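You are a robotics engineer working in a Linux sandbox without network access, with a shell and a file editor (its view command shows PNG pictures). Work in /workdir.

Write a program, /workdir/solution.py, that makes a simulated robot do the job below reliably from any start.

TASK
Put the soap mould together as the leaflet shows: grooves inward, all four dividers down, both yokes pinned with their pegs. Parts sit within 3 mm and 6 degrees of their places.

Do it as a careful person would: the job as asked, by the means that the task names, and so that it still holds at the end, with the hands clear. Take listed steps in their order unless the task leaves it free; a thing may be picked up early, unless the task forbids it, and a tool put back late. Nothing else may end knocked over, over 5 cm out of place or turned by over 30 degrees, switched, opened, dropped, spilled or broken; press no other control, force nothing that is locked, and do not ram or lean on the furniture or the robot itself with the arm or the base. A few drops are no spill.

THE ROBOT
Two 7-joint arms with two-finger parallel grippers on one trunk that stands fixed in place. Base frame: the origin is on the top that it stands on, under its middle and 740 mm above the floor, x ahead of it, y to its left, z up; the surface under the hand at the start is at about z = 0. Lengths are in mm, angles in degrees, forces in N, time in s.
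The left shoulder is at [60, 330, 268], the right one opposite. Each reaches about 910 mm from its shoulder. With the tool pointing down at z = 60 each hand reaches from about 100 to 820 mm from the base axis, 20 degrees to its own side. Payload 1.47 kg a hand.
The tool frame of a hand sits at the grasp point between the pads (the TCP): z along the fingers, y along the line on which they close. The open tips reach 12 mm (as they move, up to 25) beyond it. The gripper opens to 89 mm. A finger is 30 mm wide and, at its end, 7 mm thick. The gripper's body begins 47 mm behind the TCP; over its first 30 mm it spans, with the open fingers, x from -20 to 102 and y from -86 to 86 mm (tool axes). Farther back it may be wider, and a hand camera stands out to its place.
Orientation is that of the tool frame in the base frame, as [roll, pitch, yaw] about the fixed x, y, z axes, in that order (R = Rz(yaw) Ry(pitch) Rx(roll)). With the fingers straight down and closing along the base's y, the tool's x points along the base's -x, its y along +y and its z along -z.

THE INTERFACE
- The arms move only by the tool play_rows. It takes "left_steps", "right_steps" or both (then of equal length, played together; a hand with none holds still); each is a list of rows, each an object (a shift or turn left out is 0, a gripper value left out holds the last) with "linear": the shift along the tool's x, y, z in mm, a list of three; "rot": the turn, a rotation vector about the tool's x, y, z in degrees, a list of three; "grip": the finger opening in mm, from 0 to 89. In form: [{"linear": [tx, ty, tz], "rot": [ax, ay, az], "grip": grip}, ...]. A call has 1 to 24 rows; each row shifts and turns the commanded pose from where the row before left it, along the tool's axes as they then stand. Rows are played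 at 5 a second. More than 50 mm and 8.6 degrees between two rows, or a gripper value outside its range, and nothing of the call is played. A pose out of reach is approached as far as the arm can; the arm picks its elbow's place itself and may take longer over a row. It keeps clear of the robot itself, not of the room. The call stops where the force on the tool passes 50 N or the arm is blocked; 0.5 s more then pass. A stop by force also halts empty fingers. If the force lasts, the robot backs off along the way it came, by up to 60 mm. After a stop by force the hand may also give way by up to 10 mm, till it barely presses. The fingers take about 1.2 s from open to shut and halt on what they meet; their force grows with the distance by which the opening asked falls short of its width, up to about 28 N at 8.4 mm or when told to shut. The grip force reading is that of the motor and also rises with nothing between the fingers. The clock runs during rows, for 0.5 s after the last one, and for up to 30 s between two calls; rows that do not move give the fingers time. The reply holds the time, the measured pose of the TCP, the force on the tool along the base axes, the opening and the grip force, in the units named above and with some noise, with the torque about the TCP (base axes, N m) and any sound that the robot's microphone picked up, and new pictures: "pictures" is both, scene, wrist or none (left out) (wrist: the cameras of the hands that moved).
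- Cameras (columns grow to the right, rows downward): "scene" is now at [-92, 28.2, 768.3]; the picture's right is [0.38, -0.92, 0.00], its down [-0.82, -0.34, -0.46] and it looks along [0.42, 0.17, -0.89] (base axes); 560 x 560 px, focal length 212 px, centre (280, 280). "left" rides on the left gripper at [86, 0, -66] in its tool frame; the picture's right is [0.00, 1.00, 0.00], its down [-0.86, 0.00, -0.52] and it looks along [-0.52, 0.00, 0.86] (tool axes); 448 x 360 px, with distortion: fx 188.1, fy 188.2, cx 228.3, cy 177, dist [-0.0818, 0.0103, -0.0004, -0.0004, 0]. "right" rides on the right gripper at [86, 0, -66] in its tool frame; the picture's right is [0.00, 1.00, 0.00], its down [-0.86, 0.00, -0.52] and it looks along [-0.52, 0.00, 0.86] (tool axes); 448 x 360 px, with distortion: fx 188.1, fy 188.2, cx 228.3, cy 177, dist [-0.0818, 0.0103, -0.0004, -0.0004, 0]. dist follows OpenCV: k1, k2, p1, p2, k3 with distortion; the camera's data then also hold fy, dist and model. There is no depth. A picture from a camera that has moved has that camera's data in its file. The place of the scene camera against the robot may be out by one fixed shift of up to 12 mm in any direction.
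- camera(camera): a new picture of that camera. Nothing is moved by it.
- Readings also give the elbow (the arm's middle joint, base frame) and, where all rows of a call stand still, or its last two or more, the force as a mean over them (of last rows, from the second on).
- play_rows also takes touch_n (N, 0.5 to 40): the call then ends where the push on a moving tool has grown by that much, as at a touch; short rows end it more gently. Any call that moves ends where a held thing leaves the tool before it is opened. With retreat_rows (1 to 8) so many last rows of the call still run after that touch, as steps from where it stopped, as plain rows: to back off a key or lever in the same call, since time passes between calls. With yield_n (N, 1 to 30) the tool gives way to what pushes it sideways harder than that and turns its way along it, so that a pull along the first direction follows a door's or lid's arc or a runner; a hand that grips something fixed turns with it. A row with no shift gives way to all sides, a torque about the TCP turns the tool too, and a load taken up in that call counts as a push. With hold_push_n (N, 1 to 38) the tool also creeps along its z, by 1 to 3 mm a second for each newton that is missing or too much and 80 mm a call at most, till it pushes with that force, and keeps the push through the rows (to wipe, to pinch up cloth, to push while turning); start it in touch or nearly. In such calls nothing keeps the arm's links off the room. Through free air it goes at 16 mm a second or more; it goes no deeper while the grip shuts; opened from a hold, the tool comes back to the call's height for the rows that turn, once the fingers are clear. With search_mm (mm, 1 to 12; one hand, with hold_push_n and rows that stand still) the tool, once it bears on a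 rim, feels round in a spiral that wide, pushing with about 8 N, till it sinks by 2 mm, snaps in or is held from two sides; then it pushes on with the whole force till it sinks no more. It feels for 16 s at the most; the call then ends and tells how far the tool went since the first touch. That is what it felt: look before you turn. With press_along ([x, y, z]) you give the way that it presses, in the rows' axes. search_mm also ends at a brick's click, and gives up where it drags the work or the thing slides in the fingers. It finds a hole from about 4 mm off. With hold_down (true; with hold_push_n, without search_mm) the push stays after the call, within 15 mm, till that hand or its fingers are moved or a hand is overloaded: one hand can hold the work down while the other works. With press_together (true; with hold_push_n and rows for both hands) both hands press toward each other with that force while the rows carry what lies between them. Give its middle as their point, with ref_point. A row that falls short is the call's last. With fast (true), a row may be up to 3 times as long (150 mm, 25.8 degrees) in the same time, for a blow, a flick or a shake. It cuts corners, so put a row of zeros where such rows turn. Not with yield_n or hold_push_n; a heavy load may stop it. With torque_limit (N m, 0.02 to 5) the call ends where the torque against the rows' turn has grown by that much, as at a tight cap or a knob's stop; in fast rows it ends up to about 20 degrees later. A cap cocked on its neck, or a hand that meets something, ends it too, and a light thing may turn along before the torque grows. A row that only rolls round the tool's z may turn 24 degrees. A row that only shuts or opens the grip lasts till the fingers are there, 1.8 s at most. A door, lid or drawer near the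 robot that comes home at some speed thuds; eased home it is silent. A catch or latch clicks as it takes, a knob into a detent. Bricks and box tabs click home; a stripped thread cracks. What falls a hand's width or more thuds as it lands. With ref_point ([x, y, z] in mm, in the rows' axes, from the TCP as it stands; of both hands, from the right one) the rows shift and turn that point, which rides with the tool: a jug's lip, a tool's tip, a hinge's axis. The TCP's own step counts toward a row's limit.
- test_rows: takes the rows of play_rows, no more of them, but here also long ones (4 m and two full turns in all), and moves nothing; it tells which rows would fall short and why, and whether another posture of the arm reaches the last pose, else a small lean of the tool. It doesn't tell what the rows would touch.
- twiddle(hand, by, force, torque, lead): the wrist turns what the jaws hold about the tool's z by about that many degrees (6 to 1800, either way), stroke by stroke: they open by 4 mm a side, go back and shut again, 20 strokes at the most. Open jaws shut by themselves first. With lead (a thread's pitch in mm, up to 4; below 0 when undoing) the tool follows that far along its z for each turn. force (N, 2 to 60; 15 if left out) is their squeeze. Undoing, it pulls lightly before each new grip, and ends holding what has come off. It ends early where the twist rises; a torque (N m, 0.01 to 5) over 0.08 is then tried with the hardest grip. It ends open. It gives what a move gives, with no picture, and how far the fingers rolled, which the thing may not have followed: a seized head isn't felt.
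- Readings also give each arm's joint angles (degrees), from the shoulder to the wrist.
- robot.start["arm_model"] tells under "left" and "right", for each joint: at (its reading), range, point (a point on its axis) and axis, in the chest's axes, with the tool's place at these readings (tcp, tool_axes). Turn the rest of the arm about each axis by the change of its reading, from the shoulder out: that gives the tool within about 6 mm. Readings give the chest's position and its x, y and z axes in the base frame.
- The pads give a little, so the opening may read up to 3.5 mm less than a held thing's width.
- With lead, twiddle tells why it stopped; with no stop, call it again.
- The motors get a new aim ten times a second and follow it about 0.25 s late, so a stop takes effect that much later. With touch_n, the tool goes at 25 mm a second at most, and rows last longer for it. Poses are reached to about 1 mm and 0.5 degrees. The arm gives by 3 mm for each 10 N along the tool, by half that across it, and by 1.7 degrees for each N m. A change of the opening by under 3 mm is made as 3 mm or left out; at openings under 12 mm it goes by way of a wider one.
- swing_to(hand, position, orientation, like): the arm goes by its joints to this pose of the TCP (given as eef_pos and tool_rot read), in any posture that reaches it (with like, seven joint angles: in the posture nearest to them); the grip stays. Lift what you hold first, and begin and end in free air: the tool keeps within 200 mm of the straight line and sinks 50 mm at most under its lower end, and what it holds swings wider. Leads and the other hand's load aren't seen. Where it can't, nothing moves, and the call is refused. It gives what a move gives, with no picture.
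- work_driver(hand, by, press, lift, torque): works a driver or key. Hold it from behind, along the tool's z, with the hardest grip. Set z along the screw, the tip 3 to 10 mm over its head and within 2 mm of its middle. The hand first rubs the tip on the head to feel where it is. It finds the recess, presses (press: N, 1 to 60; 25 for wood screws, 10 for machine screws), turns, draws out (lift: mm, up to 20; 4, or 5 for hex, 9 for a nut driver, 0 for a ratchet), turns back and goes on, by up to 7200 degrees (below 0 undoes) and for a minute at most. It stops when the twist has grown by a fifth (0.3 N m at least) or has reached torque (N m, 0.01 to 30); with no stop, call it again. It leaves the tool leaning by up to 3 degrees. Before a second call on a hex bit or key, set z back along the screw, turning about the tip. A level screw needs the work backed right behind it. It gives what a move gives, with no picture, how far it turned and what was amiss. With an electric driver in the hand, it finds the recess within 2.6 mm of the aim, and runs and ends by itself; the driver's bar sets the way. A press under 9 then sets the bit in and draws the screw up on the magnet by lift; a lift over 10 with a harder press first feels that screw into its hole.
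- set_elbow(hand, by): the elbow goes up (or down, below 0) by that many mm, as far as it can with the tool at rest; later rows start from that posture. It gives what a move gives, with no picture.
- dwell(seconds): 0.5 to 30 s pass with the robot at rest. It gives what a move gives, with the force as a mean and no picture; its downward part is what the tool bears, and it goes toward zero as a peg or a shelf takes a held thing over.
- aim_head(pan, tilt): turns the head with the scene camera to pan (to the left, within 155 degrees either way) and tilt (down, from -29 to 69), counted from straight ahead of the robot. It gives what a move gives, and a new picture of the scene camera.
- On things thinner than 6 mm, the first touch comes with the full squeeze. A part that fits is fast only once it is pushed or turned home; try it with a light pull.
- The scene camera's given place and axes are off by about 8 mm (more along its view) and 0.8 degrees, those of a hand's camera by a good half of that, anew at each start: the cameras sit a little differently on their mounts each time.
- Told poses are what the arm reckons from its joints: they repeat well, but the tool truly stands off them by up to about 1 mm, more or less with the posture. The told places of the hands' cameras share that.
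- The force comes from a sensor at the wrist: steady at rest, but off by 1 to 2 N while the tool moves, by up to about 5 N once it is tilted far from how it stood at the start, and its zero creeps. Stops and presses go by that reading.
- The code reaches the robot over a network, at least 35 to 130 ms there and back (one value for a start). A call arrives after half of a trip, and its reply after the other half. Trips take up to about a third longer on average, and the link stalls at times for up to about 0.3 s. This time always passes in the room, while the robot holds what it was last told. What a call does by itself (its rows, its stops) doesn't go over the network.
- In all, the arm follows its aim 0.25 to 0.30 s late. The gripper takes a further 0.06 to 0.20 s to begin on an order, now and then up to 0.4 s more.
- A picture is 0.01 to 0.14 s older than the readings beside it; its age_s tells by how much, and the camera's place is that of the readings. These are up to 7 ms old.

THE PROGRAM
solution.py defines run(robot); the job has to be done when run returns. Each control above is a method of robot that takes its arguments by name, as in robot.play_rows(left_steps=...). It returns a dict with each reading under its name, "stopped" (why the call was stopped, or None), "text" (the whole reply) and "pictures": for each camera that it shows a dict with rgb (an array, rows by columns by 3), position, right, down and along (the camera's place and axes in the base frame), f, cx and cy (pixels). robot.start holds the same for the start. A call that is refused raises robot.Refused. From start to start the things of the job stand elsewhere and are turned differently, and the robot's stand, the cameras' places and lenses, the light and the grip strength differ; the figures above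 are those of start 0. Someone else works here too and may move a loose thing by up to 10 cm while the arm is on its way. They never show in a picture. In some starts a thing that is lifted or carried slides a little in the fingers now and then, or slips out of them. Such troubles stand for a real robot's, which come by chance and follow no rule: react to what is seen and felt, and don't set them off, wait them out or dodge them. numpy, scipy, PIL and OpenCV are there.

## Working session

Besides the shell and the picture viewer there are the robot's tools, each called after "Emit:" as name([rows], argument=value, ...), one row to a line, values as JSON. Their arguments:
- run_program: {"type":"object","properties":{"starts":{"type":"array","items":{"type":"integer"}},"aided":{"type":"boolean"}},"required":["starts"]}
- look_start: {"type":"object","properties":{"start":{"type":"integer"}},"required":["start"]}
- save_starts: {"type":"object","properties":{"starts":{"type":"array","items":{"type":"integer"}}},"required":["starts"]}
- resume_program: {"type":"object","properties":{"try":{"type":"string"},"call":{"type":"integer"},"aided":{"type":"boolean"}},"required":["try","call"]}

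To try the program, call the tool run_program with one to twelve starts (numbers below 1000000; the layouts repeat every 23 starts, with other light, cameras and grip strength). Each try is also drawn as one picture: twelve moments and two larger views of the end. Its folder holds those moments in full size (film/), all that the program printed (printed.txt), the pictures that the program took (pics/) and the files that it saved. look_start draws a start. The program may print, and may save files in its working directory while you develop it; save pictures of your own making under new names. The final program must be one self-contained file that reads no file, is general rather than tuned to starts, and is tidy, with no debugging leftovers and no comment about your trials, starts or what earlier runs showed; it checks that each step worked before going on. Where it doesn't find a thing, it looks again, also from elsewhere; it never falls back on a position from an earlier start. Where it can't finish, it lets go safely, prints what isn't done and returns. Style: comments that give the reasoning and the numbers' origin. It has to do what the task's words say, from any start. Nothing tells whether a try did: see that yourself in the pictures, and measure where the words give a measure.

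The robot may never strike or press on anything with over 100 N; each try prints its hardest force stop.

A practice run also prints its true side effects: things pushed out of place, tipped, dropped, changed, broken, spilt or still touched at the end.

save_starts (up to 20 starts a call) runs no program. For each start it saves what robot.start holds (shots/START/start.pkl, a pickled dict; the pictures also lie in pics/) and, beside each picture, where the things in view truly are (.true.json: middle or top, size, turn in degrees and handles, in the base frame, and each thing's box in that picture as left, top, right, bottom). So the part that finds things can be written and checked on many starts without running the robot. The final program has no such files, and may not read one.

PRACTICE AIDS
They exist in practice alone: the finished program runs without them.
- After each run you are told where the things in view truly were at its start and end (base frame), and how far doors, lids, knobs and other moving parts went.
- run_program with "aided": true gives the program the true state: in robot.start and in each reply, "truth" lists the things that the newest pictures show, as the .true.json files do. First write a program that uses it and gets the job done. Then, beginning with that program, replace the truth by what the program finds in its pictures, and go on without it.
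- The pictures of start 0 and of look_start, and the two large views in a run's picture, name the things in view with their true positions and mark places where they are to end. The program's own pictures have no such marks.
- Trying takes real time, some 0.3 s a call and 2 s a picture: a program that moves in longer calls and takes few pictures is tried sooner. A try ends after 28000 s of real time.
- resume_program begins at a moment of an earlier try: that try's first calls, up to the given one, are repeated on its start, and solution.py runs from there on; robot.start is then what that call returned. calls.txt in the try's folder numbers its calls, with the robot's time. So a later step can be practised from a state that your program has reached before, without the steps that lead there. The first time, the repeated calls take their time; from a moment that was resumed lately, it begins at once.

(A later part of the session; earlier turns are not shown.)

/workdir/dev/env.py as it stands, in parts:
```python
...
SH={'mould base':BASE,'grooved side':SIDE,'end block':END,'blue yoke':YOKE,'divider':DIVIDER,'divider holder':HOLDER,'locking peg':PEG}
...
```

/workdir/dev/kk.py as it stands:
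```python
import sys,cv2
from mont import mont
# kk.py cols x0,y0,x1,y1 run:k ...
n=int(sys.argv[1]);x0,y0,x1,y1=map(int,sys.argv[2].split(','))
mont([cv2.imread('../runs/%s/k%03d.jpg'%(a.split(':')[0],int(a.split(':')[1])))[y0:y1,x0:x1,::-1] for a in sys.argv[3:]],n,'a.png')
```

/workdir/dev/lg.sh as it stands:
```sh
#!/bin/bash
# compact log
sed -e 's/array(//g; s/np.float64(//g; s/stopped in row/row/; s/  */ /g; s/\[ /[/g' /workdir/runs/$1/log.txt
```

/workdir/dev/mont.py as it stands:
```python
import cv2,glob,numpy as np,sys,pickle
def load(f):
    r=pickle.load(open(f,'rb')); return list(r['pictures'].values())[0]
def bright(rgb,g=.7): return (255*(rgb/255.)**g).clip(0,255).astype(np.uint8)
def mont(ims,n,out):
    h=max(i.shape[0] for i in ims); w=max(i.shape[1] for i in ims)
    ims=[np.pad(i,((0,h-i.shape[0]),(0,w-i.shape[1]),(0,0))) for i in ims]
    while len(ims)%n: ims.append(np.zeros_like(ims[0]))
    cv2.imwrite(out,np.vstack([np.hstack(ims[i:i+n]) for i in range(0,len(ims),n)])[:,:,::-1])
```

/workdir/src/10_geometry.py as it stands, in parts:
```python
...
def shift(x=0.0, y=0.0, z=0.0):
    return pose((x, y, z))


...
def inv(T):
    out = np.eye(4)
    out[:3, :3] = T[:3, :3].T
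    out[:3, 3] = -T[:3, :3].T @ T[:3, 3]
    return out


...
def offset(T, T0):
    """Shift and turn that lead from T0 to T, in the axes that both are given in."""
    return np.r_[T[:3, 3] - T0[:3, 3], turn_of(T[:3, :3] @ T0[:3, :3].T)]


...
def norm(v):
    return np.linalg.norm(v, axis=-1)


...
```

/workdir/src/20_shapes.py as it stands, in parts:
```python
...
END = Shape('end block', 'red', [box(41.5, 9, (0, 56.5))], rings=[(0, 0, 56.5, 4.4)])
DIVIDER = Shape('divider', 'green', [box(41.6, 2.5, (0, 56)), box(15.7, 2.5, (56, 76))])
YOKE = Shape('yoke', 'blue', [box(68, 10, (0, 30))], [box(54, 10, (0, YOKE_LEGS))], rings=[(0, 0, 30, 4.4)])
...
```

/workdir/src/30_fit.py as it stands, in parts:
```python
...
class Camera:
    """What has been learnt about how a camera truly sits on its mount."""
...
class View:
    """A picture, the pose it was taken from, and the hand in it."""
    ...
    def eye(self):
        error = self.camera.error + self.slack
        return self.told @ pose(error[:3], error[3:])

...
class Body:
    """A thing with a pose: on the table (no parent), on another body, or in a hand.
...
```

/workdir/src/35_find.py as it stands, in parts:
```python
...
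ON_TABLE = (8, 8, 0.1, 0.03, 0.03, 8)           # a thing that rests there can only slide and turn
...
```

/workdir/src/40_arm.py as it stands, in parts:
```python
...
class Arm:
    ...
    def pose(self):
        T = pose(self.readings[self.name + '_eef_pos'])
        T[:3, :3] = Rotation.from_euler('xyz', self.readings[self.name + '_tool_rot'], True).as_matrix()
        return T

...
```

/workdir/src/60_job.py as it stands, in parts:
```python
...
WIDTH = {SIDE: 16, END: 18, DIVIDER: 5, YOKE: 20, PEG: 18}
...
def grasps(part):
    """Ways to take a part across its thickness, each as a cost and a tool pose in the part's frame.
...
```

Emit:
run_program(starts=[0,2,4,5,7,9,10,12,14,15], aided=true)

```text
start 0: the program ran to its end; ended at 245 s after 135 calls; force stops 0; side effects: none; picture: runs/018_start0/film.png
truly, at the start (base frame, mm): mould base middle [322.0, 222.0, 10.0], turned -77.0 degrees; grooved side middle [242.0, 544.0, 33.0], turned 92.0 degrees; end block middle [163.0, 220.0, 28.0], turned 12.0 degrees; locking peg middle [291.0, 26.0, 25.0], turned -107.0 degrees; grooved side middle [141.0, -55.0, 33.0], turned -92.0 degrees; end block middle [423.0, 469.0, 28.0], turned 1.0 degrees; blue yoke middle [346.0, 574.0, 15.0], turned -162.0 degrees; locking peg middle [470.0, -63.0, 25.0], turned -29.0 degrees; divider middle [337.0, -49.0, 42.0], turned -81.0 degrees; divider middle [344.0, -98.0, 42.0], turned -81.0 degrees; divider middle [352.0, -147.0, 42.0], turned -81.0 degrees; divider middle [360.0, -197.0, 42.0], turned -81.0 degrees; divider holder middle [353.0, -152.0, 9.0], turned -81.0 degrees; leaflet middle [599.0, 236.0, 133.0], turned -85.0 degrees; soap pot middle [630.0, 690.0, 65.0], turned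 -82.0 degrees
truly, at the end (base frame, mm): mould base middle [322.0, 221.0, 10.0], turned -77.0 degrees; grooved side middle [278.0, 210.0, 44.0], turned 103.0 degrees; end block middle [163.0, 220.0, 28.0], turned 12.0 degrees; blue yoke middle [147.0, 499.0, 15.0], turned 146.0 degrees; locking peg middle [291.0, 26.0, 25.0], turned -107.0 degrees; grooved side middle [367.0, 231.0, 44.0], turned -77.0 degrees; end block middle [346.0, 119.0, 48.0], turned 103.0 degrees; blue yoke middle [346.0, 574.0, 15.0], turned -162.0 degrees; locking peg middle [470.0, -63.0, 25.0], turned -29.0 degrees; divider middle [337.0, -49.0, 42.0], turned -81.0 degrees; divider middle [344.0, -98.0, 42.0], turned -81.0 degrees; divider middle [352.0, -147.0, 42.0], turned -81.0 degrees; divider middle [360.0, -197.0, 42.0], turned -81.0 degrees; leaflet middle [599.0, 236.0, 133.0], turned -85.0 degrees
the end block did not go down
the right arm was stopped on its way: it fell short of its aim
the right arm was stopped on its way: it fell short of its aim
the right arm was stopped on its way: it fell short of its aim
the right arm was stopped on its way: it fell short of its aim

start 2: the program ran to its end; ended at 600 s after 342 calls; force stops 0; side effects: none; picture: runs/018_start2/film.png
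truly, at the start (base frame, mm): mould base middle [240.0, 16.0, 10.0], turned -89.0 degrees; grooved side middle [249.0, 366.0, 33.0], turned 96.0 degrees; end block middle [36.0, 216.0, 28.0], turned -170.0 degrees; blue yoke middle [449.0, 241.0, 15.0], turned 57.0 degrees; grooved side middle [176.0, -308.0, 33.0], turned -80.0 degrees; end block middle [391.0, 131.0, 28.0], turned 59.0 degrees; blue yoke middle [291.0, 548.0, 15.0], turned 77.0 degrees; divider middle [442.0, -122.0, 42.0], turned -100.0 degrees; divider middle [434.0, -171.0, 42.0], turned -100.0 degrees; divider middle [426.0, -220.0, 42.0], turned -100.0 degrees; divider middle [417.0, -270.0, 42.0], turned -100.0 degrees; divider holder middle [425.0, -225.0, 9.0], turned -100.0 degrees; leaflet middle [634.0, -77.0, 133.0], turned -95.0 degrees
truly, at the end (base frame, mm): mould base middle [241.0, 19.0, 10.0], turned -89.0 degrees; grooved side middle [196.0, 18.0, 44.0], turned 91.0 degrees; end block middle [239.0, 123.0, 48.0], turned -89.0 degrees; blue yoke middle [243.0, -85.0, 76.0], turned 91.0 degrees; locking peg middle [244.0, -85.0, 86.0], turned -17.0 degrees; grooved side middle [287.0, 20.0, 44.0], turned -89.0 degrees; end block middle [244.0, -85.0, 48.0], turned -89.0 degrees; blue yoke middle [239.0, 122.0, 76.0], turned 91.0 degrees; locking peg middle [239.0, 122.0, 86.0], turned 157.0 degrees; divider middle [241.0, -1.0, 58.0], turned 91.0 degrees; divider middle [240.0, 78.0, 58.0], turned 91.0 degrees; divider middle [242.0, -39.0, 58.0], turned 91.0 degrees; divider middle [240.0, 38.0, 58.0], turned 91.0 degrees; divider holder middle [425.0, -225.0, 9.0], turned -100.0 degrees; leaflet middle [634.0, -77.0, 133.0], turned -95.0 degrees; soap pot middle [630.0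, 490.0, 65.0], turned -82.0 degrees
the divider holder has been moved

start 4: the program ran to its end; ended at 603 s after 344 calls; force stops 0; side effects: none; picture: runs/018_start4/film.png
truly, at the start (base frame, mm): mould base middle [242.0, 16.0, 10.0], turned -93.0 degrees; grooved side middle [250.0, 315.0, 33.0], turned 99.0 degrees; end block middle [358.0, -76.0, 28.0], turned -168.0 degrees; blue yoke middle [413.0, 153.0, 15.0], turned -36.0 degrees; locking peg middle [412.0, -185.0, 25.0], turned 9.0 degrees; grooved side middle [185.0, -329.0, 33.0], turned -84.0 degrees; end block middle [461.0, 276.0, 28.0], turned -178.0 degrees; blue yoke middle [357.0, 401.0, 15.0], turned -132.0 degrees; locking peg middle [441.0, -348.0, 25.0], turned -80.0 degrees; divider middle [329.0, -224.0, 42.0], turned -93.0 degrees; divider middle [327.0, -273.0, 42.0], turned -93.0 degrees; divider middle [325.0, -323.0, 42.0], turned -93.0 degrees; divider middle [323.0, -373.0, 42.0], turned -93.0 degrees; leaflet middle [629.0, 16.0, 133.0], turned -91.0 degrees; divider holder middle [325.0, -328.0, 9.0], turned -93.0 degrees
truly, at the end (base frame, mm): mould base middle [245.0, 14.0, 10.0], turned -93.0 degrees; grooved side middle [199.0, 16.0, 44.0], turned 86.0 degrees; end block middle [252.0, 117.0, 48.0], turned 86.0 degrees; blue yoke middle [252.0, 117.0, 76.0], turned -93.0 degrees; locking peg middle [237.0, -89.0, 86.0], turned 155.0 degrees; grooved side middle [290.0, 11.0, 44.0], turned -94.0 degrees; blue yoke middle [238.0, -89.0, 76.0], turned -94.0 degrees; locking peg middle [252.0, 117.0, 86.0], turned -83.0 degrees; divider middle [243.0, -6.0, 58.0], turned 86.0 degrees; divider middle [248.0, 72.0, 58.0], turned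 -94.0 degrees; divider middle [246.0, 33.0, 58.0], turned -93.0 degrees; divider middle [240.0, -45.0, 58.0], turned -94.0 degrees; divider holder middle [325.0, -329.0, 9.0], turned -93.0 degrees; leaflet middle [629.0, 16.0, 133.0], turned -91.0 degrees

start 5: the program ran to its end; ended at 666 s after 376 calls; force stops 0; side effects: none; picture: runs/018_start5/film.png
truly, at the start (base frame, mm): mould base middle [313.0, 276.0, 10.0], turned -7.0 degrees; end block middle [407.0, 520.0, 28.0], turned -77.0 degrees; blue yoke middle [73.0, 503.0, 15.0], turned 17.0 degrees; locking peg middle [240.0, 154.0, 25.0], turned 108.0 degrees; grooved side middle [166.0, -23.0, 33.0], turned -101.0 degrees; end block middle [435.0, 444.0, 28.0], turned -163.0 degrees; blue yoke middle [418.0, 726.0, 15.0], turned 48.0 degrees; locking peg middle [498.0, 135.0, 25.0], turned -46.0 degrees; divider middle [442.0, 63.0, 42.0], turned -108.0 degrees; divider middle [427.0, 16.0, 42.0], turned -108.0 degrees; divider middle [411.0, -32.0, 42.0], turned -108.0 degrees; divider middle [396.0, -80.0, 42.0], turned -108.0 degrees; divider holder middle [410.0, -37.0, 9.0], turned -108.0 degrees; leaflet middle [608.0, 377.0, 133.0], turned -91.0 degrees; soap pot middle [630.0, 790.0, 65.0], turned -82.0 degrees
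truly, at the end (base frame, mm): mould base middle [314.0, 277.0, 10.0], turned -7.0 degrees; grooved side middle [320.0, 322.0, 44.0], turned -7.0 degrees; end block middle [212.0, 290.0, 48.0], turned -7.0 degrees; blue yoke middle [212.0, 290.0, 76.0], turned 173.0 degrees; locking peg middle [418.0, 263.0, 86.0], turned 105.0 degrees; grooved side middle [309.0, 232.0, 44.0], turned 173.0 degrees; end block middle [418.0, 263.0, 48.0], turned 173.0 degrees; blue yoke middle [419.0, 263.0, 76.0], turned -7.0 degrees; locking peg middle [212.0, 290.0, 86.0], turned 55.0 degrees; divider middle [295.0, 279.0, 58.0], turned 173.0 degrees; divider middle [373.0, 270.0, 58.0], turned 173.0 degrees; divider middle [256.0, 285.0, 58.0], turned -7.0 degrees; divider middle [334.0, 275.0, 58.0], turned 173.0 degrees; leaflet middle [608.0, 377.0, 133.0], turned -91.0 degrees; divider holder middle [410.0, -37.0, 9.0], turned -108.0 degrees
the end block did not go down
the peg did not go down
the peg did not go down

start 7: the program ran to its end; ended at 406 s after 240 calls; force stops 0; side effects: mould divider is still touched; picture: runs/018_start7/film.png
truly, at the start (base frame, mm): mould base middle [304.0, 49.0, 10.0], turned -17.0 degrees; grooved side middle [240.0, 467.0, 33.0], turned 88.0 degrees; end block middle [182.0, 232.0, 28.0], turned -90.0 degrees; blue yoke middle [409.0, 511.0, 15.0], turned -178.0 degrees; locking peg middle [172.0, -106.0, 25.0], turned -8.0 degrees; grooved side middle [235.0, -220.0, 33.0], turned -90.0 degrees; end block middle [394.0, 234.0, 28.0], turned 131.0 degrees; locking peg middle [86.0, -168.0, 25.0], turned -162.0 degrees; divider middle [328.0, -130.0, 42.0], turned -73.0 degrees; divider middle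 [343.0, -178.0, 42.0], turned -73.0 degrees; divider middle [358.0, -226.0, 42.0], turned -73.0 degrees; divider middle [372.0, -273.0, 42.0], turned -73.0 degrees; divider holder middle [359.0, -230.0, 9.0], turned -73.0 degrees; leaflet middle [641.0, 180.0, 133.0], turned -91.0 degrees
truly, at the end (base frame, mm): mould base middle [307.0, 47.0, 10.0], turned -17.0 degrees; grooved side middle [294.0, 3.0, 44.0], turned 163.0 degrees; end block middle [208.0, 79.0, 48.0], turned -17.0 degrees; blue yoke middle [409.0, 511.0, 15.0], turned -178.0 degrees; locking peg middle [172.0, -106.0, 25.0], turned -8.0 degrees; grooved side middle [321.0, 91.0, 44.0], turned -17.0 degrees; end block middle [407.0, 16.0, 48.0], turned 163.0 degrees; blue yoke middle [104.0, 461.0, 15.0], turned -148.0 degrees; locking peg middle [86.0, -168.0, 25.0], turned -162.0 degrees; divider middle [326.0, 41.0, 58.0], turned -17.0 degrees; divider middle [250.0, 60.0, 124.0], turned -17.0 degrees; divider middle [358.0, -226.0, 42.0], turned -73.0 degrees; divider middle [372.0, -273.0, 42.0], turned -73.0 degrees; divider holder middle [359.0, -230.0, 9.0], turned -73.0 degrees; leaflet middle [641.0, 180.0, 133.0], turned -91.0 degrees
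the divider did not go down
the divider did not go down
the divider did not go down
the divider did not go down
the divider did not go down
the divider did not go down
the divider did not go down

start 9: the program crashed; ended at 291 s after 171 calls; force stops 0; side effects: none; picture: runs/018_start9/film.png
truly, at the start (base frame, mm): mould base middle [303.0, -110.0, 10.0], turned -154.0 degrees; grooved side middle [319.0, 196.0, 33.0], turned 79.0 degrees; end block middle [419.0, 198.0, 28.0], turned -26.0 degrees; blue yoke middle [23.0, 167.0, 15.0], turned -61.0 degrees; locking peg middle [397.0, -593.0, 25.0], turned 167.0 degrees; grooved side middle [236.0, -435.0, 33.0], turned -88.0 degrees; end block middle [432.0, 76.0, 28.0], turned -102.0 degrees; blue yoke middle [288.0, 423.0, 15.0], turned -53.0 degrees; locking peg middle [480.0, -358.0, 25.0], turned 110.0 degrees; divider middle [342.0, -304.0, 42.0], turned -97.0 degrees; divider middle [336.0, -354.0, 42.0], turned -97.0 degrees; divider middle [330.0, -403.0, 42.0], turned -97.0 degrees; divider middle [323.0, -453.0, 42.0], turned -97.0 degrees; divider holder middle [329.0, -408.0, 9.0], turned -97.0 degrees; leaflet middle [632.0, -122.0, 133.0], turned -87.0 degrees
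truly, at the end (base frame, mm): mould base middle [303.0, -110.0, 10.0], turned -154.0 degrees; grooved side middle [319.0, 196.0, 33.0], turned 79.0 degrees; end block middle [419.0, 198.0, 28.0], turned -26.0 degrees; blue yoke middle [23.0, 167.0, 15.0], turned -61.0 degrees; locking peg middle [397.0, -593.0, 25.0], turned 167.0 degrees; grooved side middle [236.0, -435.0, 33.0], turned -88.0 degrees; end block middle [432.0, 76.0, 28.0], turned -102.0 degrees; blue yoke middle [288.0, 423.0, 15.0], turned -53.0 degrees; locking peg middle [480.0, -358.0, 25.0], turned 110.0 degrees; divider middle [342.0, -304.0, 42.0], turned -97.0 degrees; divider middle [336.0, -354.0, 42.0], turned -97.0 degrees; divider middle [330.0, -403.0, 42.0], turned -97.0 degrees; divider middle [323.0, -453.0, 42.0], turned -97.0 degrees; soap pot middle [630.0, 390.0, 65.0], turned -82.0 degrees
Traceback (most recent call last):
  File "solution.py", line 1413, in run
    Job(robot).assemble()
    ~~~~~~~~~~~~~~~~~~~^^
  File "solution.py", line 1383, in assemble
    self.survey()
    ~~~~~~~~~~~^^
  File "solution.py", line 1229, in survey
    self.find(body, views)
    ~~~~~~~~~^^^^^^^^^^^^^
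  File "solution.py", line 1120, in find
    raise Trouble(f'the {body.shape.name} is not to be found')
<run_path>.Trouble: the grooved side is not to be found

start 10: the program ran to its end; ended at 156 s after 77 calls; force stops 0; side effects: none; picture: runs/018_start10/film.png
truly, at the start (base frame, mm): mould base middle [275.0, -64.0, 10.0], turned -150.0 degrees; grooved side middle [235.0, 240.0, 33.0], turned 90.0 degrees; end block middle [493.0, 151.0, 28.0], turned -68.0 degrees; blue yoke middle [106.0, 104.0, 15.0], turned -92.0 degrees; locking peg middle [444.0, -331.0, 25.0], turned -132.0 degrees; grooved side middle [189.0, -350.0, 33.0], turned -106.0 degrees; end block middle [461.0, 341.0, 28.0], turned -9.0 degrees; blue yoke middle [387.0, 220.0, 15.0], turned -37.0 degrees; locking peg middle [392.0, -614.0, 25.0], turned 75.0 degrees; divider middle [350.0, -264.0, 42.0], turned -89.0 degrees; divider middle [351.0, -314.0, 42.0], turned -89.0 degrees; divider middle [352.0, -364.0, 42.0], turned -89.0 degrees; divider middle [353.0, -414.0, 42.0], turned -89.0 degrees; leaflet middle [625.0, -146.0, 133.0], turned -91.0 degrees; divider holder middle [352.0, -369.0, 9.0], turned -89.0 degrees
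truly, at the end (base frame, mm): mould base middle [277.0, -61.0, 10.0], turned -151.0 degrees; grooved side middle [255.0, -21.0, 44.0], turned 29.0 degrees; end block middle [493.0, 151.0, 28.0], turned -68.0 degrees; blue yoke middle [106.0, 104.0, 15.0], turned -92.0 degrees; locking peg middle [444.0, -331.0, 25.0], turned -132.0 degrees; grooved side middle [189.0, -350.0, 33.0], turned -106.0 degrees; end block middle [461.0, 341.0, 28.0], turned -9.0 degrees; blue yoke middle [387.0, 220.0, 15.0], turned -37.0 degrees; locking peg middle [392.0, -614.0, 25.0], turned 75.0 degrees; divider middle [350.0, -264.0, 42.0], turned -89.0 degrees; divider middle [351.0, -314.0, 42.0], turned -89.0 degrees; divider middle [352.0, -364.0, 42.0], turned -89.0 degrees; divider middle [353.0, -414.0, 42.0], turned -89.0 degrees; divider holder middle [352.0, -369.0, 9.0], turned -89.0 degrees
the left arm was stopped on its way: it fell short of its aim
the left arm was stopped on its way: it fell short of its aim
the left arm was stopped on its way: it fell short of its aim
the left arm was stopped on its way: it fell short of its aim
the left arm was stopped on its way: it fell short of its aim

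start 12: the program ran to its end; ended at 589 s after 348 calls; force stops 0; side effects: none; picture: runs/018_start12/film.png
truly, at the start (base frame, mm): mould base middle [291.0, 316.0, 10.0], turned 93.0 degrees; grooved side middle [235.0, 638.0, 33.0], turned 82.0 degrees; end block middle [355.0, 730.0, 28.0], turned 4.0 degrees; blue yoke middle [390.0, 609.0, 15.0], turned -98.0 degrees; locking peg middle [540.0, 73.0, 25.0], turned 166.0 degrees; grooved side middle [148.0, 93.0, 33.0], turned -75.0 degrees; end block middle [130.0, 464.0, 28.0], turned 95.0 degrees; blue yoke middle [414.0, 807.0, 15.0], turned -19.0 degrees; locking peg middle [201.0, -116.0, 25.0], turned 180.0 degrees; divider middle [316.0, 100.0, 42.0], turned -91.0 degrees; divider middle [316.0, 50.0, 42.0], turned -91.0 degrees; divider middle [315.0, 0.0, 42.0], turned -91.0 degrees; divider middle [315.0, -50.0, 42.0], turned -91.0 degrees; divider holder middle [315.0, -5.0, 9.0], turned -91.0 degrees; leaflet middle [638.0, 320.0, 133.0], turned -85.0 degrees
truly, at the end (base frame, mm): mould base middle [292.0, 316.0, 10.0], turned 94.0 degrees; grooved side middle [337.0, 319.0, 44.0], turned -86.0 degrees; end block middle [299.0, 213.0, 48.0], turned -86.0 degrees; blue yoke middle [299.0, 213.0, 76.0], turned 94.0 degrees; locking peg middle [287.0, 421.0, 86.0], turned -81.0 degrees; grooved side middle [246.0, 313.0, 44.0], turned 93.0 degrees; end block middle [286.0, 421.0, 48.0], turned 94.0 degrees; blue yoke middle [286.0, 421.0, 76.0], turned -87.0 degrees; locking peg middle [299.0, 213.0, 86.0], turned -179.0 degrees; divider middle [293.0, 297.0, 58.0], turned -86.0 degrees; divider middle [288.0, 374.0, 58.0], turned -86.0 degrees; divider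 middle [290.0, 336.0, 58.0], turned -86.0 degrees; divider middle [295.0, 258.0, 58.0], turned -86.0 degrees; leaflet middle [638.0, 320.0, 133.0], turned -85.0 degrees
the peg did not go down

start 14: the program ran to its end; ended at 605 s after 342 calls; force stops 0; side effects: none; picture: runs/018_start14/film.png
truly, at the start (base frame, mm): mould base middle [221.0, 305.0, 10.0], turned 83.0 degrees; grooved side middle [143.0, 599.0, 33.0], turned 64.0 degrees; end block middle [348.0, 264.0, 28.0], turned -7.0 degrees; blue yoke middle [454.0, 468.0, 15.0], turned -180.0 degrees; locking peg middle [374.0, -122.0, 25.0], turned 112.0 degrees; grooved side middle [249.0, 9.0, 33.0], turned -63.0 degrees; end block middle [304.0, 645.0, 28.0], turned -12.0 degrees; blue yoke middle [408.0, 673.0, 15.0], turned 91.0 degrees; locking peg middle [252.0, -190.0, 25.0], turned -139.0 degrees; divider middle [398.0, 146.0, 42.0], turned -84.0 degrees; divider middle [403.0, 97.0, 42.0], turned -84.0 degrees; divider middle [409.0, 47.0, 42.0], turned -84.0 degrees; divider middle [414.0, -3.0, 42.0], turned -84.0 degrees; divider holder middle [409.0, 42.0, 9.0], turned -84.0 degrees; leaflet middle [610.0, 303.0, 133.0], turned -93.0 degrees
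truly, at the end (base frame, mm): mould base middle [222.0, 305.0, 10.0], turned 82.0 degrees; grooved side middle [177.0, 311.0, 44.0], turned 83.0 degrees; end block middle [209.0, 202.0, 48.0], turned -98.0 degrees; blue yoke middle [236.0, 408.0, 76.0], turned 83.0 degrees; locking peg middle [209.0, 202.0, 86.0], turned 29.0 degrees; grooved side middle [267.0, 299.0, 44.0], turned -97.0 degrees; end block middle [236.0, 409.0, 48.0], turned -98.0 degrees; blue yoke middle [209.0, 202.0, 76.0], turned -97.0 degrees; locking peg middle [236.0, 409.0, 86.0], turned -160.0 degrees; divider middle [224.0, 325.0, 58.0], turned 83.0 degrees; divider middle [229.0, 363.0, 58.0], turned 82.0 degrees; divider middle [220.0, 286.0, 58.0], turned 83.0 degrees; divider middle [214.0, 248.0, 58.0], turned -97.0 degrees; leaflet middle [610.0, 303.0, 133.0], turned -93.0 degrees; divider holder middle [409.0, 42.0, 9.0], turned -84.0 degrees

start 15: the program ran to its end; ended at 584 s after 332 calls; force stops 0; side effects: none; picture: runs/018_start15/film.png
truly, at the start (base frame, mm): mould base middle [279.0, 116.0, 10.0], turned -93.0 degrees; grooved side middle [205.0, 435.0, 33.0], turned 92.0 degrees; end block middle [114.0, 107.0, 28.0], turned -122.0 degrees; blue yoke middle [467.0, 212.0, 15.0], turned 176.0 degrees; locking peg middle [213.0, -97.0, 25.0], turned -109.0 degrees; grooved side middle [258.0, -257.0, 33.0], turned -99.0 degrees; end block middle [278.0, 376.0, 28.0], turned 62.0 degrees; blue yoke middle [437.0, 427.0, 15.0], turned -35.0 degrees; locking peg middle [124.0, -118.0, 25.0], turned 23.0 degrees; divider middle [378.0, -123.0, 42.0], turned -89.0 degrees; divider middle [379.0, -173.0, 42.0], turned -89.0 degrees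; divider middle [380.0, -223.0, 42.0], turned -89.0 degrees; divider middle [381.0, -273.0, 42.0], turned -89.0 degrees; divider holder middle [380.0, -228.0, 9.0], turned -89.0 degrees; leaflet middle [611.0, 209.0, 133.0], turned -92.0 degrees
truly, at the end (base frame, mm): mould base middle [281.0, 113.0, 10.0], turned -93.0 degrees; grooved side middle [236.0, 115.0, 44.0], turned 87.0 degrees; end block middle [277.0, 8.0, 48.0], turned 87.0 degrees; blue yoke middle [287.0, 217.0, 76.0], turned -93.0 degrees; locking peg middle [278.0, 8.0, 86.0], turned -3.0 degrees; grooved side middle [327.0, 111.0, 44.0], turned -93.0 degrees; end block middle [287.0, 217.0, 48.0], turned 88.0 degrees; blue yoke middle [277.0, 8.0, 76.0], turned -93.0 degrees; locking peg middle [287.0, 216.0, 86.0], turned 50.0 degrees; divider middle [280.0, 94.0, 58.0], turned -93.0 degrees; divider middle [283.0, 171.0, 58.0], turned -92.0 degrees; divider middle [278.0, 55.0, 58.0], turned -92.0 degrees; divider middle [281.0, 133.0, 58.0], turned -92.0 degrees; leaflet middle [611.0, 209.0, 133.0], turned -92.0 degrees; soap pot middle [630.0, 590.0, 65.0], turned -82.0 degrees
```

```bash
cd /workdir; dev/lg.sh 018_start0 | tail -32 | cut -c1-150; echo; tail -22 runs/018_start0/calls.txt | cut -c1-220; echo; dev/lg.sh 018_start10 | tail -12| cut -c1-150; tail -12 runs/018_start10/calls.txt | cut -c1-220
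```

```text
 regard 0.61 0.81 [0.15 0.38 0.94 0.14 0.16 0.03] [0.15 0.85 0.24]
 base 0.80 [-1.77 0.38 0.05] slack -0.48 k007
 regard 0.58 0.79 [0.09 0.34 1.22 0.07 0.04 0.02] [0.14 1.16 0.05]
 base 0.58 [0.53 -0.63 0.04] slack 0.17 k008
 in row 9 (le [0.2 -0.5 -0.7] [-1.88 -0.23 58.04 0.01 6.01 -0. ]
 down row 9 (le [0.2 -0.5 -0.7] 57.76
TROUBLE the end block did not go down
@197.0
plan end block 0.47 ('left', [0.16, 0.52]), [-104.2, 0. ]), 'grasp', [-0.09, 0. ]))
 regard 0.61 0.81 [0.11 0.09 -0.31 0.04 0.05 0.04] [0.21 -0.39 0.03]
 base 0.84 [0.37 -0.34 0.01] slack 0.22 k009
 regard 0.60 0.80 [-0.06 -0.07 0.21 -0.03 -0.06 -0.04] [-0.06 0.29 -0.12]
 base 0.57 [-0.15 0.15 -0.02] slack 0.11 k010
 in None [0. 0.5 0.1] [-0.29 -0.36 47.45 0.24 0.03 0.06]
 down row 7 (le [-0.1 0.1 0.6] 0.65
 placed 0.89 [-104.56 0.56 20.04] [-0.01 -0.16 -0.05] k011
@217.9
plan end block 3.41 ('right', [162.58, 220.91]), [104.2, 0. ]), 'grasp', [1.94, -0.26]))
REFUSED right [19.7 2.9 5.2 108. 5.7 60.1 99.8] [77.48 8.34 0. 113.36 8.8 44.95 149.78] it found no way there; nothing moved
TROUBLE the right arm was stopped on its way: it fell short of its aim
@235.1
plan end block 3.41 ('right', [162.58, 220.91]), [104.2, 0. ]), 'grasp', [1.94, -0.26]))
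REFUSED right [48.2 8.9 27.4 113.2 3. 45.4 150.9] [77.48 8.34 0. 113.36 8.8 44.95 149.78] it found no way there; nothing moved
TROUBLE the right arm was stopped on its way: it fell short of its aim
@238.3
plan end block 3.41 ('right', [162.58, 220.91]), [104.2, 0. ]), 'grasp', [1.94, -0.26]))
REFUSED right [48.2 8.9 27.4 113.2 3. 45.4 150.9] [77.48 8.34 0. 113.36 8.8 44.95 149.78] it found no way there; nothing moved
TROUBLE the right arm was stopped on its way: it fell short of its aim
@241.4
plan end block 3.41 ('right', [162.58, 220.91]), [104.2, 0. ]), 'grasp', [1.94, -0.26]))
REFUSED right [48.2 8.9 27.4 113.2 3. 45.4 150.9] [77.48 8.34 0. 113.36 8.8 44.95 149.78] it found no way there; nothing moved
TROUBLE the right arm was stopped on its way: it fell short of its aim

110 199.0 s swing_to
111 200.2 s play_rows
112 200.2 s camera
113 201.9 s play_rows
114 201.9 s camera
115 203.3 s play_rows
116 208.7 s play_rows
117 209.7 s play_rows
118 213.2 s play_rows
119 215.2 s play_rows
120 216.3 s play_rows
121 217.9 s play_rows
122 218.0 s camera
123 219.7 s play_rows
124 221.7 s swing_to
125 223.9 s swing_to
126 226.4 s swing_to
127 229.2 s swing_to
128 235.1 s play_rows
129 238.3 s play_rows
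130 241.4 s play_rows
131 244.5 s play_rows

@148.9
plan grooved side 6.10 ('left', [189.25, -349.28]), [0. , 45.5]), 'grasp', [-40.94, -0.26]))
REFUSED left [58.4 27.9 19.8 86.5 -2.4 54. 148.3] [75.41 27.28 0. 86.46 9.34 53.63 144.74] it found no way there; nothing moved
TROUBLE the left arm was stopped on its way: it fell short of its aim
@151.4
plan grooved side 6.10 ('left', [189.25, -349.28]), [0. , 45.5]), 'grasp', [-40.94, -0.26]))
REFUSED left [58.4 27.9 19.8 86.5 -2.4 54. 148.3] [75.41 27.28 0. 86.46 9.34 53.63 144.74] it found no way there; nothing moved
TROUBLE the left arm was stopped on its way: it fell short of its aim
@153.9
plan grooved side 6.10 ('left', [189.25, -349.28]), [0. , 45.5]), 'grasp', [-40.94, -0.26]))
REFUSED left [58.4 27.9 19.8 86.5 -2.4 54. 148.3] [75.41 27.28 0. 86.46 9.34 53.63 144.74] it found no way there; nothing moved
TROUBLE the left arm was stopped on its way: it fell short of its aim
61 128.3 s play_rows
62 128.4 s camera
63 130.2 s play_rows
64 132.6 s swing_to
65 134.3 s swing_to
66 139.9 s play_rows
67 145.3 s play_rows
68 147.8 s play_rows
69 148.9 s play_rows
70 151.4 s play_rows
71 153.9 s play_rows
72 156.4 s play_rows
```

```bash
cd /workdir; dev/lg.sh 018_start7 | tail -58 | head -34 | cut -c1-150; echo; dev/lg.sh 018_start9 | cut -c1-150
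```

```text
 base 0.62 [-0.08 -0.06 0.07] slack -0.26 k017
 in row 9 (ri [0.1 0.1 0.2] [2.01 -0.3 61.53 -0.05 -5.74 0.11]
 down row 9 (ri [0.1 0.1 0.2] 60.99
TROUBLE the divider did not go down
@342.6
plan divider 0.70 ('right', [5.08, -0.13]), [-58.5, 0. ]), 'grasp', [-1.63, -0.05]))
 regard 0.50 0.57 [-0.01 0.03 0.14 0.05 -0. 0.01] [0.24 0.13 -0.19]
 base 0.84 [-0.21 0.08 0.08] slack -0.12 k018
 regard 0.53 0.58 [0.03 0.02 0.21 0.06 0.02 0.04] [0.05 0.41 0.15]
 base 0.63 [0.16 -0.07 -0.03] slack -0.24 k019
 in row 8 (ri [0.8 0. -0.2] [1.9 -0.19 61.53 -0.01 -5.6 0.05]
 down row 8 (ri [0.8 0. -0.2] 61.01
TROUBLE the divider did not go down
@352.8
plan divider 0.70 ('right', [5.12, -0.12]), [-58.5, 0. ]), 'grasp', [-1.7 , -0.05]))
 regard 0.49 0.56 [0.03 0.04 0.2 0.04 0.02 -0.04] [-0.05 0.32 0.16]
 base 0.83 [-0.03 0.06 -0.02] slack -0.04 k020
 regard 0.51 0.58 [0.01 -0.01 0.03 0.04 0.01 -0.02] [-0.33 0.06 0.3 ]
 base 0.63 [0.15 -0.22 -0.14] slack -0.23 k021
 in row 9 (ri [0.3 0.3 -0.1] [2.36 0.06 61.58 0.05 -6.02 0.21]
 down row 9 (ri [0.3 0.3 -0.1] 61.00
TROUBLE the divider did not go down
@363.4
plan divider 0.70 ('right', [5.09, -0.17]), [-58.5, 0. ]), 'grasp', [-1.66, -0.05]))
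 regard 0.46 0.50 [0.01 0.06 0.21 0.04 0.01 -0.07] [-0.46 0.14 0.34]
 base 0.84 [-0.19 0.11 0.12] slack -0.20 k022
 regard 0.48 0.57 [0.01 -0.03 0.08 -0. 0. -0.08] [5.29 1.9 -3.38]
 base 0.63 [-0.08 -0.08 -0.11] slack -0.29 k023
 in row 8 (ri [0.5 0.1 0.5] [1.94 0.4 61.47 0.1 -5.63 0.18]
 down row 8 (ri [0.5 0.1 0.5] 60.95
TROUBLE the divider did not go down
@373.9
plan divider 0.70 ('right', [5.09, -0.2 ]), [-58.5, 0. ]), 'grasp', [-1.64, -0.05]))
 regard 0.48 0.54 [0.01 -0.01 0.07 -0.01 0.01 -0.03] [-0.75 0.05 0.57]

find mould base 0.64 [302.79 -111.91 -0.18] -153.78
find divider holder 0.66 [329.36 -407.5 -0.06] -97.24
find grooved side 0.74 [320.64 194.99 -0.31] 78.61
find grooved side 0.26 [251.64 -431.96 0.05] 91.87
find grooved side 0.28 [251.73 -434.95 0.15] 91.78
find grooved side 0.26 [251.79 -434.88 0.25] 91.77
find grooved side 0.28 [251.83 -433.43 0.34] 91.80
find grooved side 0.28 [251.88 -434.15 0.29] 91.79
find grooved side 0.27 [251.86 -433.94 0.11] 91.79
```

```bash
cd /workdir; dev/lg.sh 018_start7 | tail -76 | head -19 | cut -c1-150; for s in 0 5 12; do echo == $s; dev/lg.sh 018_start$s | grep -B9 -A8 "did not go" | grep -v '^@\|^grip\|^plan\|TROUBLE' | cut -c1-120 | head -$((s==0?6:44)); done
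```

```text
@258.8
plan divider 0.69 ('left', [-104.91, -0.23]), [19.5, 0. ]), 'grasp', [-0., -0.]))
check divider holder 0.89 [1.06 -0.54 0.16 -0.01 -0.01 0.02]
grip 4.70 [0.3 0. 0.1]
 regard 0.48 0.63 [-0.01 0.04 -0.46 0.01 -0.02 -0.01] [-0.33 -0.04 0.94]
 base 0.81 [1.17 0.5 0.1 ] slack 0.28 k013
 regard 0.57 0.61 [-0.03 -0. -0.42 -0.01 -0.01 -0.09] [-0.06 -0.33 -0.05]
 base 0.59 [-0.12 -0.14 -0.03] slack 0.20 k014
 in None [0.1 0. -0.4] [0.31 0.19 47.33 0.27 -0.1 -0.27]
 down row 8 (le [0.5 0. 0.3] -0.87
 placed 0.89 [19.4 -0.65 20. ] [0.05 0.1 0.22] k015
@305.5
plan divider 1.02 ('right', [-55.11, 0.06]), [-58.5, 0. ]), 'grasp', [0., -0.]))
check divider holder 0.84 [-1. 0.21 -0.18 0.05 0.01 -0.08]
grip 4.70 [0.2 0.7 -0.7]
 regard 0.38 0.52 [0.13 -0.19 -0.15 0.32 0.07 -0.08] [3.74 1.5 -1.58]
 base 0.83 [-0.76 -0.39 -0.07] slack -0.05 k016
 regard 0.35 0.56 [0.09 -0.21 -0.03 0.12 0.04 -0.12] [5.5 1.73 -2.65]
 base 0.62 [-0.08 -0.06 0.07] slack -0.26 k017
== 0
check end block 0.86 [-0.18 -0.71 -0.13 -0.01 0. 179.4 ]
 regard 0.61 0.81 [0.15 0.38 0.94 0.14 0.16 0.03] [0.15 0.85 0.24]
 base 0.80 [-1.77 0.38 0.05] slack -0.48 k007
 regard 0.58 0.79 [0.09 0.34 1.22 0.07 0.04 0.02] [0.14 1.16 0.05]
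 base 0.58 [0.53 -0.63 0.04] slack 0.17 k008
 in row 9 (le [0.2 -0.5 -0.7] [-1.88 -0.23 58.04 0.01 6.01 -0. ]
== 5
check end block 0.76 [-0.16 -0.15 -0.01 -0. 0. -0.28]
 regard 0.42 0.59 [0.25 -0.41 0.93 0.19 0.19 -0.2 ] [0.51 1.43 0.5 ]
 base 0.73 [-0.38 1.03 -0.11] slack -0.13 k007
 regard 0.49 0.61 [0.28 -0.38 0.82 0.23 0.23 -0.26] [0.9 1.35 0.24]
 base 0.54 [-0.16 -0.15 -0. ] slack -0.05 k008
 in row 9 (le [-0.7 0.3 0.3] [1.74 0.09 60.38 -0.15 -6.14 -0.1 ]
 down row 9 (le [-0.7 0.3 0.3] 60.00
 regard 0.55 0.77 [0.06 -0.16 0.95 0.26 0.24 0.03] [-0.47 0.82 0.72]
 base 0.86 [0.83 -0.16 0.12] slack -0.07 k009
 regard 0.62 0.81 [-0.06 -0.12 -0.06 -0.17 -0.01 -0.09] [-0.16 -0.13 0.02]
 base 0.58 [-0.17 -0.14 -0.05] slack -0.11 k010
 in None [-1. 0.4 -0.9] [0.08 0.32 47.7 0.04 0.12 -0.15]
 down row 7 (le [0.3 0.1 0.3] 0.70
--
check peg 0.73 [0.46 0.14 -0. 0. -0. -0.44]
 regard 0.29 0.48 [0.12 -0.09 5.99 0.02 0.02 0. ] [-1.97 5.86 2.95]
 base 0.79 [0.64 0.68 -0.21] slack 0.07 k033
 regard 0.27 0.47 [0.1 -0.1 6.08 0.07 0.03 -0. ] [-2.29 5.95 3.25]
 base 0.57 [-0.2 -0.25 0.08] slack 0.15 k034
 in None [0.1 0. -0.4] [-0.02 -0.2 23.93 -0.05 0.03 -0.01]
 down row 4 (le [-0.4 0.2 0.4] 5.83
 regard 0.35 0.50 [-0.14 0.19 0.1 -0.06 -0.02 0. ] [-0.19 0.51 -0.6 ]
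 base 0.77 [-0.09 0.24 0.02] slack 0.26 k035
 regard 0.43 0.60 [-0.15 0.2 -0.28 0. -0.02 0.01] [-0.32 -0.27 0.08]
 base 0.63 [-0.17 -0.03 0.03] slack 0.14 k036
 in None [0.2 -0.1 -0.5] [0.08 -0.29 24.55 -0.09 -0.06 0.06]
 down row 6 (le [0.1 -0.2 0. ] -0.55
--
check peg 0.75 [-1.46 1.66 -0.04 0. 0. 34.19]
 regard 0.42 0.56 [0.03 -0. 0.72 0.15 0.01 -0.01] [0.06 1.16 0.94]
 base 0.83 [-0.8 -1.19 0.04] slack 0.03 k038
 regard 0.45 0.58 [0.02 0.01 0.54 0.07 0.01 -0. ] [0.01 0.83 0.57]
 base 0.66 [-0.21 -0.09 -0.02] slack -0.12 k039
 in None [0. 0. -0.2] [-0.08 0.51 24.16 -0.05 -0.08 -0.14]
 down row 7 (ri [-0.1 0.1 -0.2] 15.66
 regard 0.43 0.57 [0.14 -0.44 0.65 0.14 0.01 0. ] [0.99 1.22 -0.23]
 base 0.81 [0.19 -0.53 0.03] slack 0.05 k040
 regard 0.47 0.60 [0.13 -0.41 0.53 0.19 0.02 0. ] [0.44 0.75 0.05]
 base 0.64 [-0.24 0.18 -0.04] slack -0.24 k041
 in None [0.1 0.1 0. ] [0.12 0.29 23.45 0.06 -0.08 -0.13]
 down row 8 (ri [0.4 -0.2 0.5] 0.36
== 12
check peg 0.74 [0.27 1.13 -0.02 0. 0. -27.47]
 regard 0.45 0.49 [-0.01 0.12 0.25 -0.16 0. -0. ] [-0.52 0.62 0.2 ]
 base 0.91 [-0.41 -0.63 0.02] slack -0.03 k034
 regard 0.41 0.44 [-0.02 0.17 0.28 -0.28 -0. 0. ] [-0.76 1.53 -0.57]
 base 0.65 [0.03 -0.09 -0.06] slack 0.09 k035
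 in row 8 (le [0.2 -0.2 0.1] [-0.24 0.06 29.71 -0.23 0.07 -0.04]
 down row 8 (le [0.2 -0.2 0.1] 29.72
 regard 0.42 0.47 [-0.02 0.17 0.21 -0.2 -0. 0. ] [-0.49 0.65 0.05]
 base 0.90 [0.02 0.4 0.04] slack -0.05 k036
 regard 0.45 0.47 [-0.02 0.23 0.3 -0.25 -0. -0. ] [-0.87 1.36 -0.32]
 base 0.66 [0.08 -0.09 0. ] slack -0.02 k037
 in None [0.3 -0.1 -0.1] [-0.19 0.19 23.56 0.14 -0.05 -0.1 ]
 down row 7 (le [-0.3 -0.3 0.6] 0.16
```

```bash
cd /workdir/dev; cat > t_hand.py <<'E'
exec(open("env.py").read())
L=pickle.load(open('../runs/018_start7/looks.pkl','rb'))
for i,(p,h,o,err,hue,tr,t) in enumerate(L):
    if o<25 and 305<t<345:
        c=Camera();c.error=err;v=View(p,c,h,o)
        print(i,h,o,t,v.tool[:3,3],[ (x) for x in tr if x['name']=='divider' and x['centre'][2]>70])
E
python t_hand.py; python kk.py 3 200,200,700,720 018_start7:16 018_start7:17 018_start7:19
```

```text
31 left 16.9 305.5 [326.99  42.41 146.78] []
32 right 23.1 319.9 [ 343.5  -178.07  151.47] []
33 right 4.7 334.9 [251.85  65.35 197.11] [{'name': 'divider', 'centre': [252.0, 66.0, 158.0], 'size': [5.0, 83.0, 76.0], 'yaw': -17.0, 'tilt': 0, 'foot_top_z': [120.0, 196.0]}]
34 right 4.7 336.8 [250.35  64.99 165.71] [{'name': 'divider', 'centre': [251.0, 65.0, 127.0], 'size': [5.0, 83.0, 76.0], 'yaw': -17.0, 'tilt': 0, 'foot_top_z': [89.0, 165.0]}]
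```

View /workdir/dev/a.png

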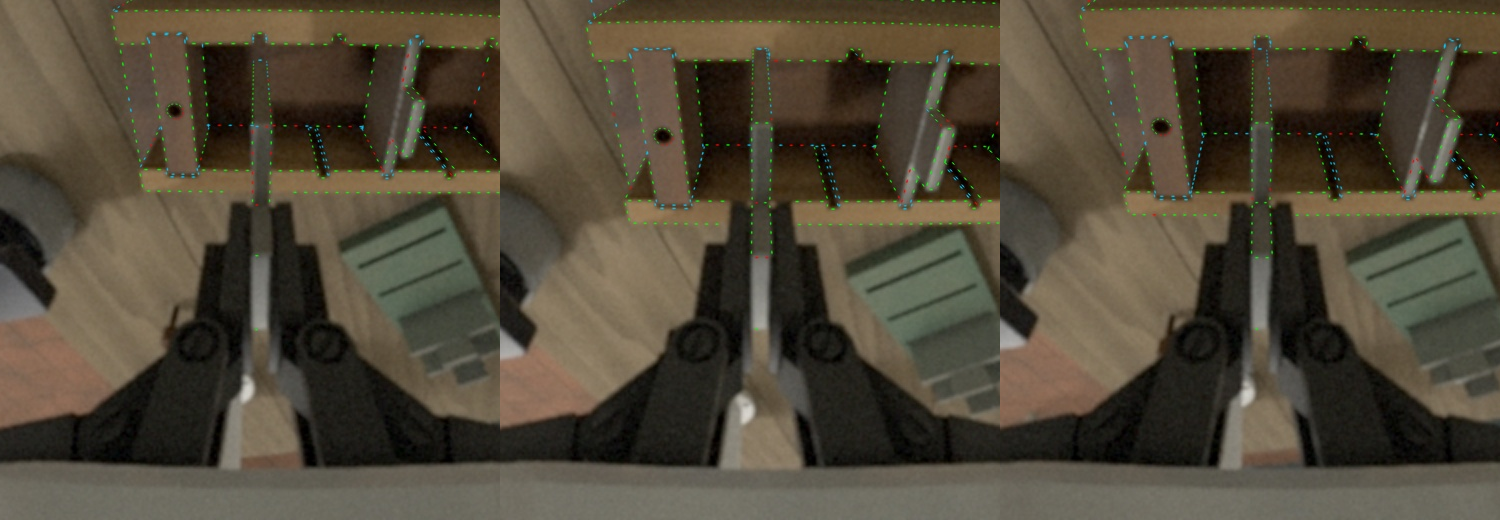

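```bash
cd /workdir/dev; cat > t_hand.py <<'E'
exec(open("env.py").read())
for d in sorted(glob.glob('../runs/01[3578]_start*')):
    if not os.path.exists(d+'/looks.pkl'): continue
    L=pickle.load(open(d+'/looks.pkl','rb'));out=[];pre=None;last=None
    for i,(p,h,o,err,hue,tr,t) in enumerate(L):
        c=Camera();c.error=err;v=View(p,c,h,o)
        if not tr: continue
        if 22<o<40 and abs(o-round(o))<1: 
            pre=(v,tr)
        if o<21:
            x=min((x for x in tr if x['name'] in SH and SH[x['name']] in WIDTH),key=lambda x:norm(np.array(x['centre'])-v.tool[:3,3]))
            sh=SH[x['name']]
            T=pose(x['centre'],(0,0,x['yaw']+(90 if sh in(END,YOKE,DIVIDER) else 0)))@shift(z=-sh.size[2]/2)
            g=inv(T)@v.tool
            best=min(grasps(Body(sh,np.eye(4),ON_TABLE)),key=lambda c:norm(offset(c[1],g)*[1,1,.2,3,3,3]))[1]
            e=offset(best,g)
            if abs(e[0])>1.6 or abs(e[2])>1.3 or x['tilt']: out.append('%s@%d x%.1f y%.1f z%.1f t%d'%(sh.name[:4],t,e[0],e[1],e[2],x['tilt']))
    print(d[8:],'; '.join(out))
E
python t_hand.py
```

```text
Traceback (most recent call last):
  File "/workdir/dev/t_hand.py", line 5, in <module>
    for i,(p,h,o,err,hue,tr,t) in enumerate(L):
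          ^^^^^^^^^^^^^^^^^^^^
ValueError: not enough values to unpack (expected 7, got 5)
```

```bash
cd /workdir/dev; sed -i 's/01\[3578\]_start/01[578]_start/' t_hand.py; python t_hand.py
```

```text
Traceback (most recent call last):
  File "/workdir/dev/t_hand.py", line 5, in <module>
    for i,(p,h,o,err,hue,tr,t) in enumerate(L):
          ^^^^^^^^^^^^^^^^^^^^
ValueError: not enough values to unpack (expected 7, got 5)
```

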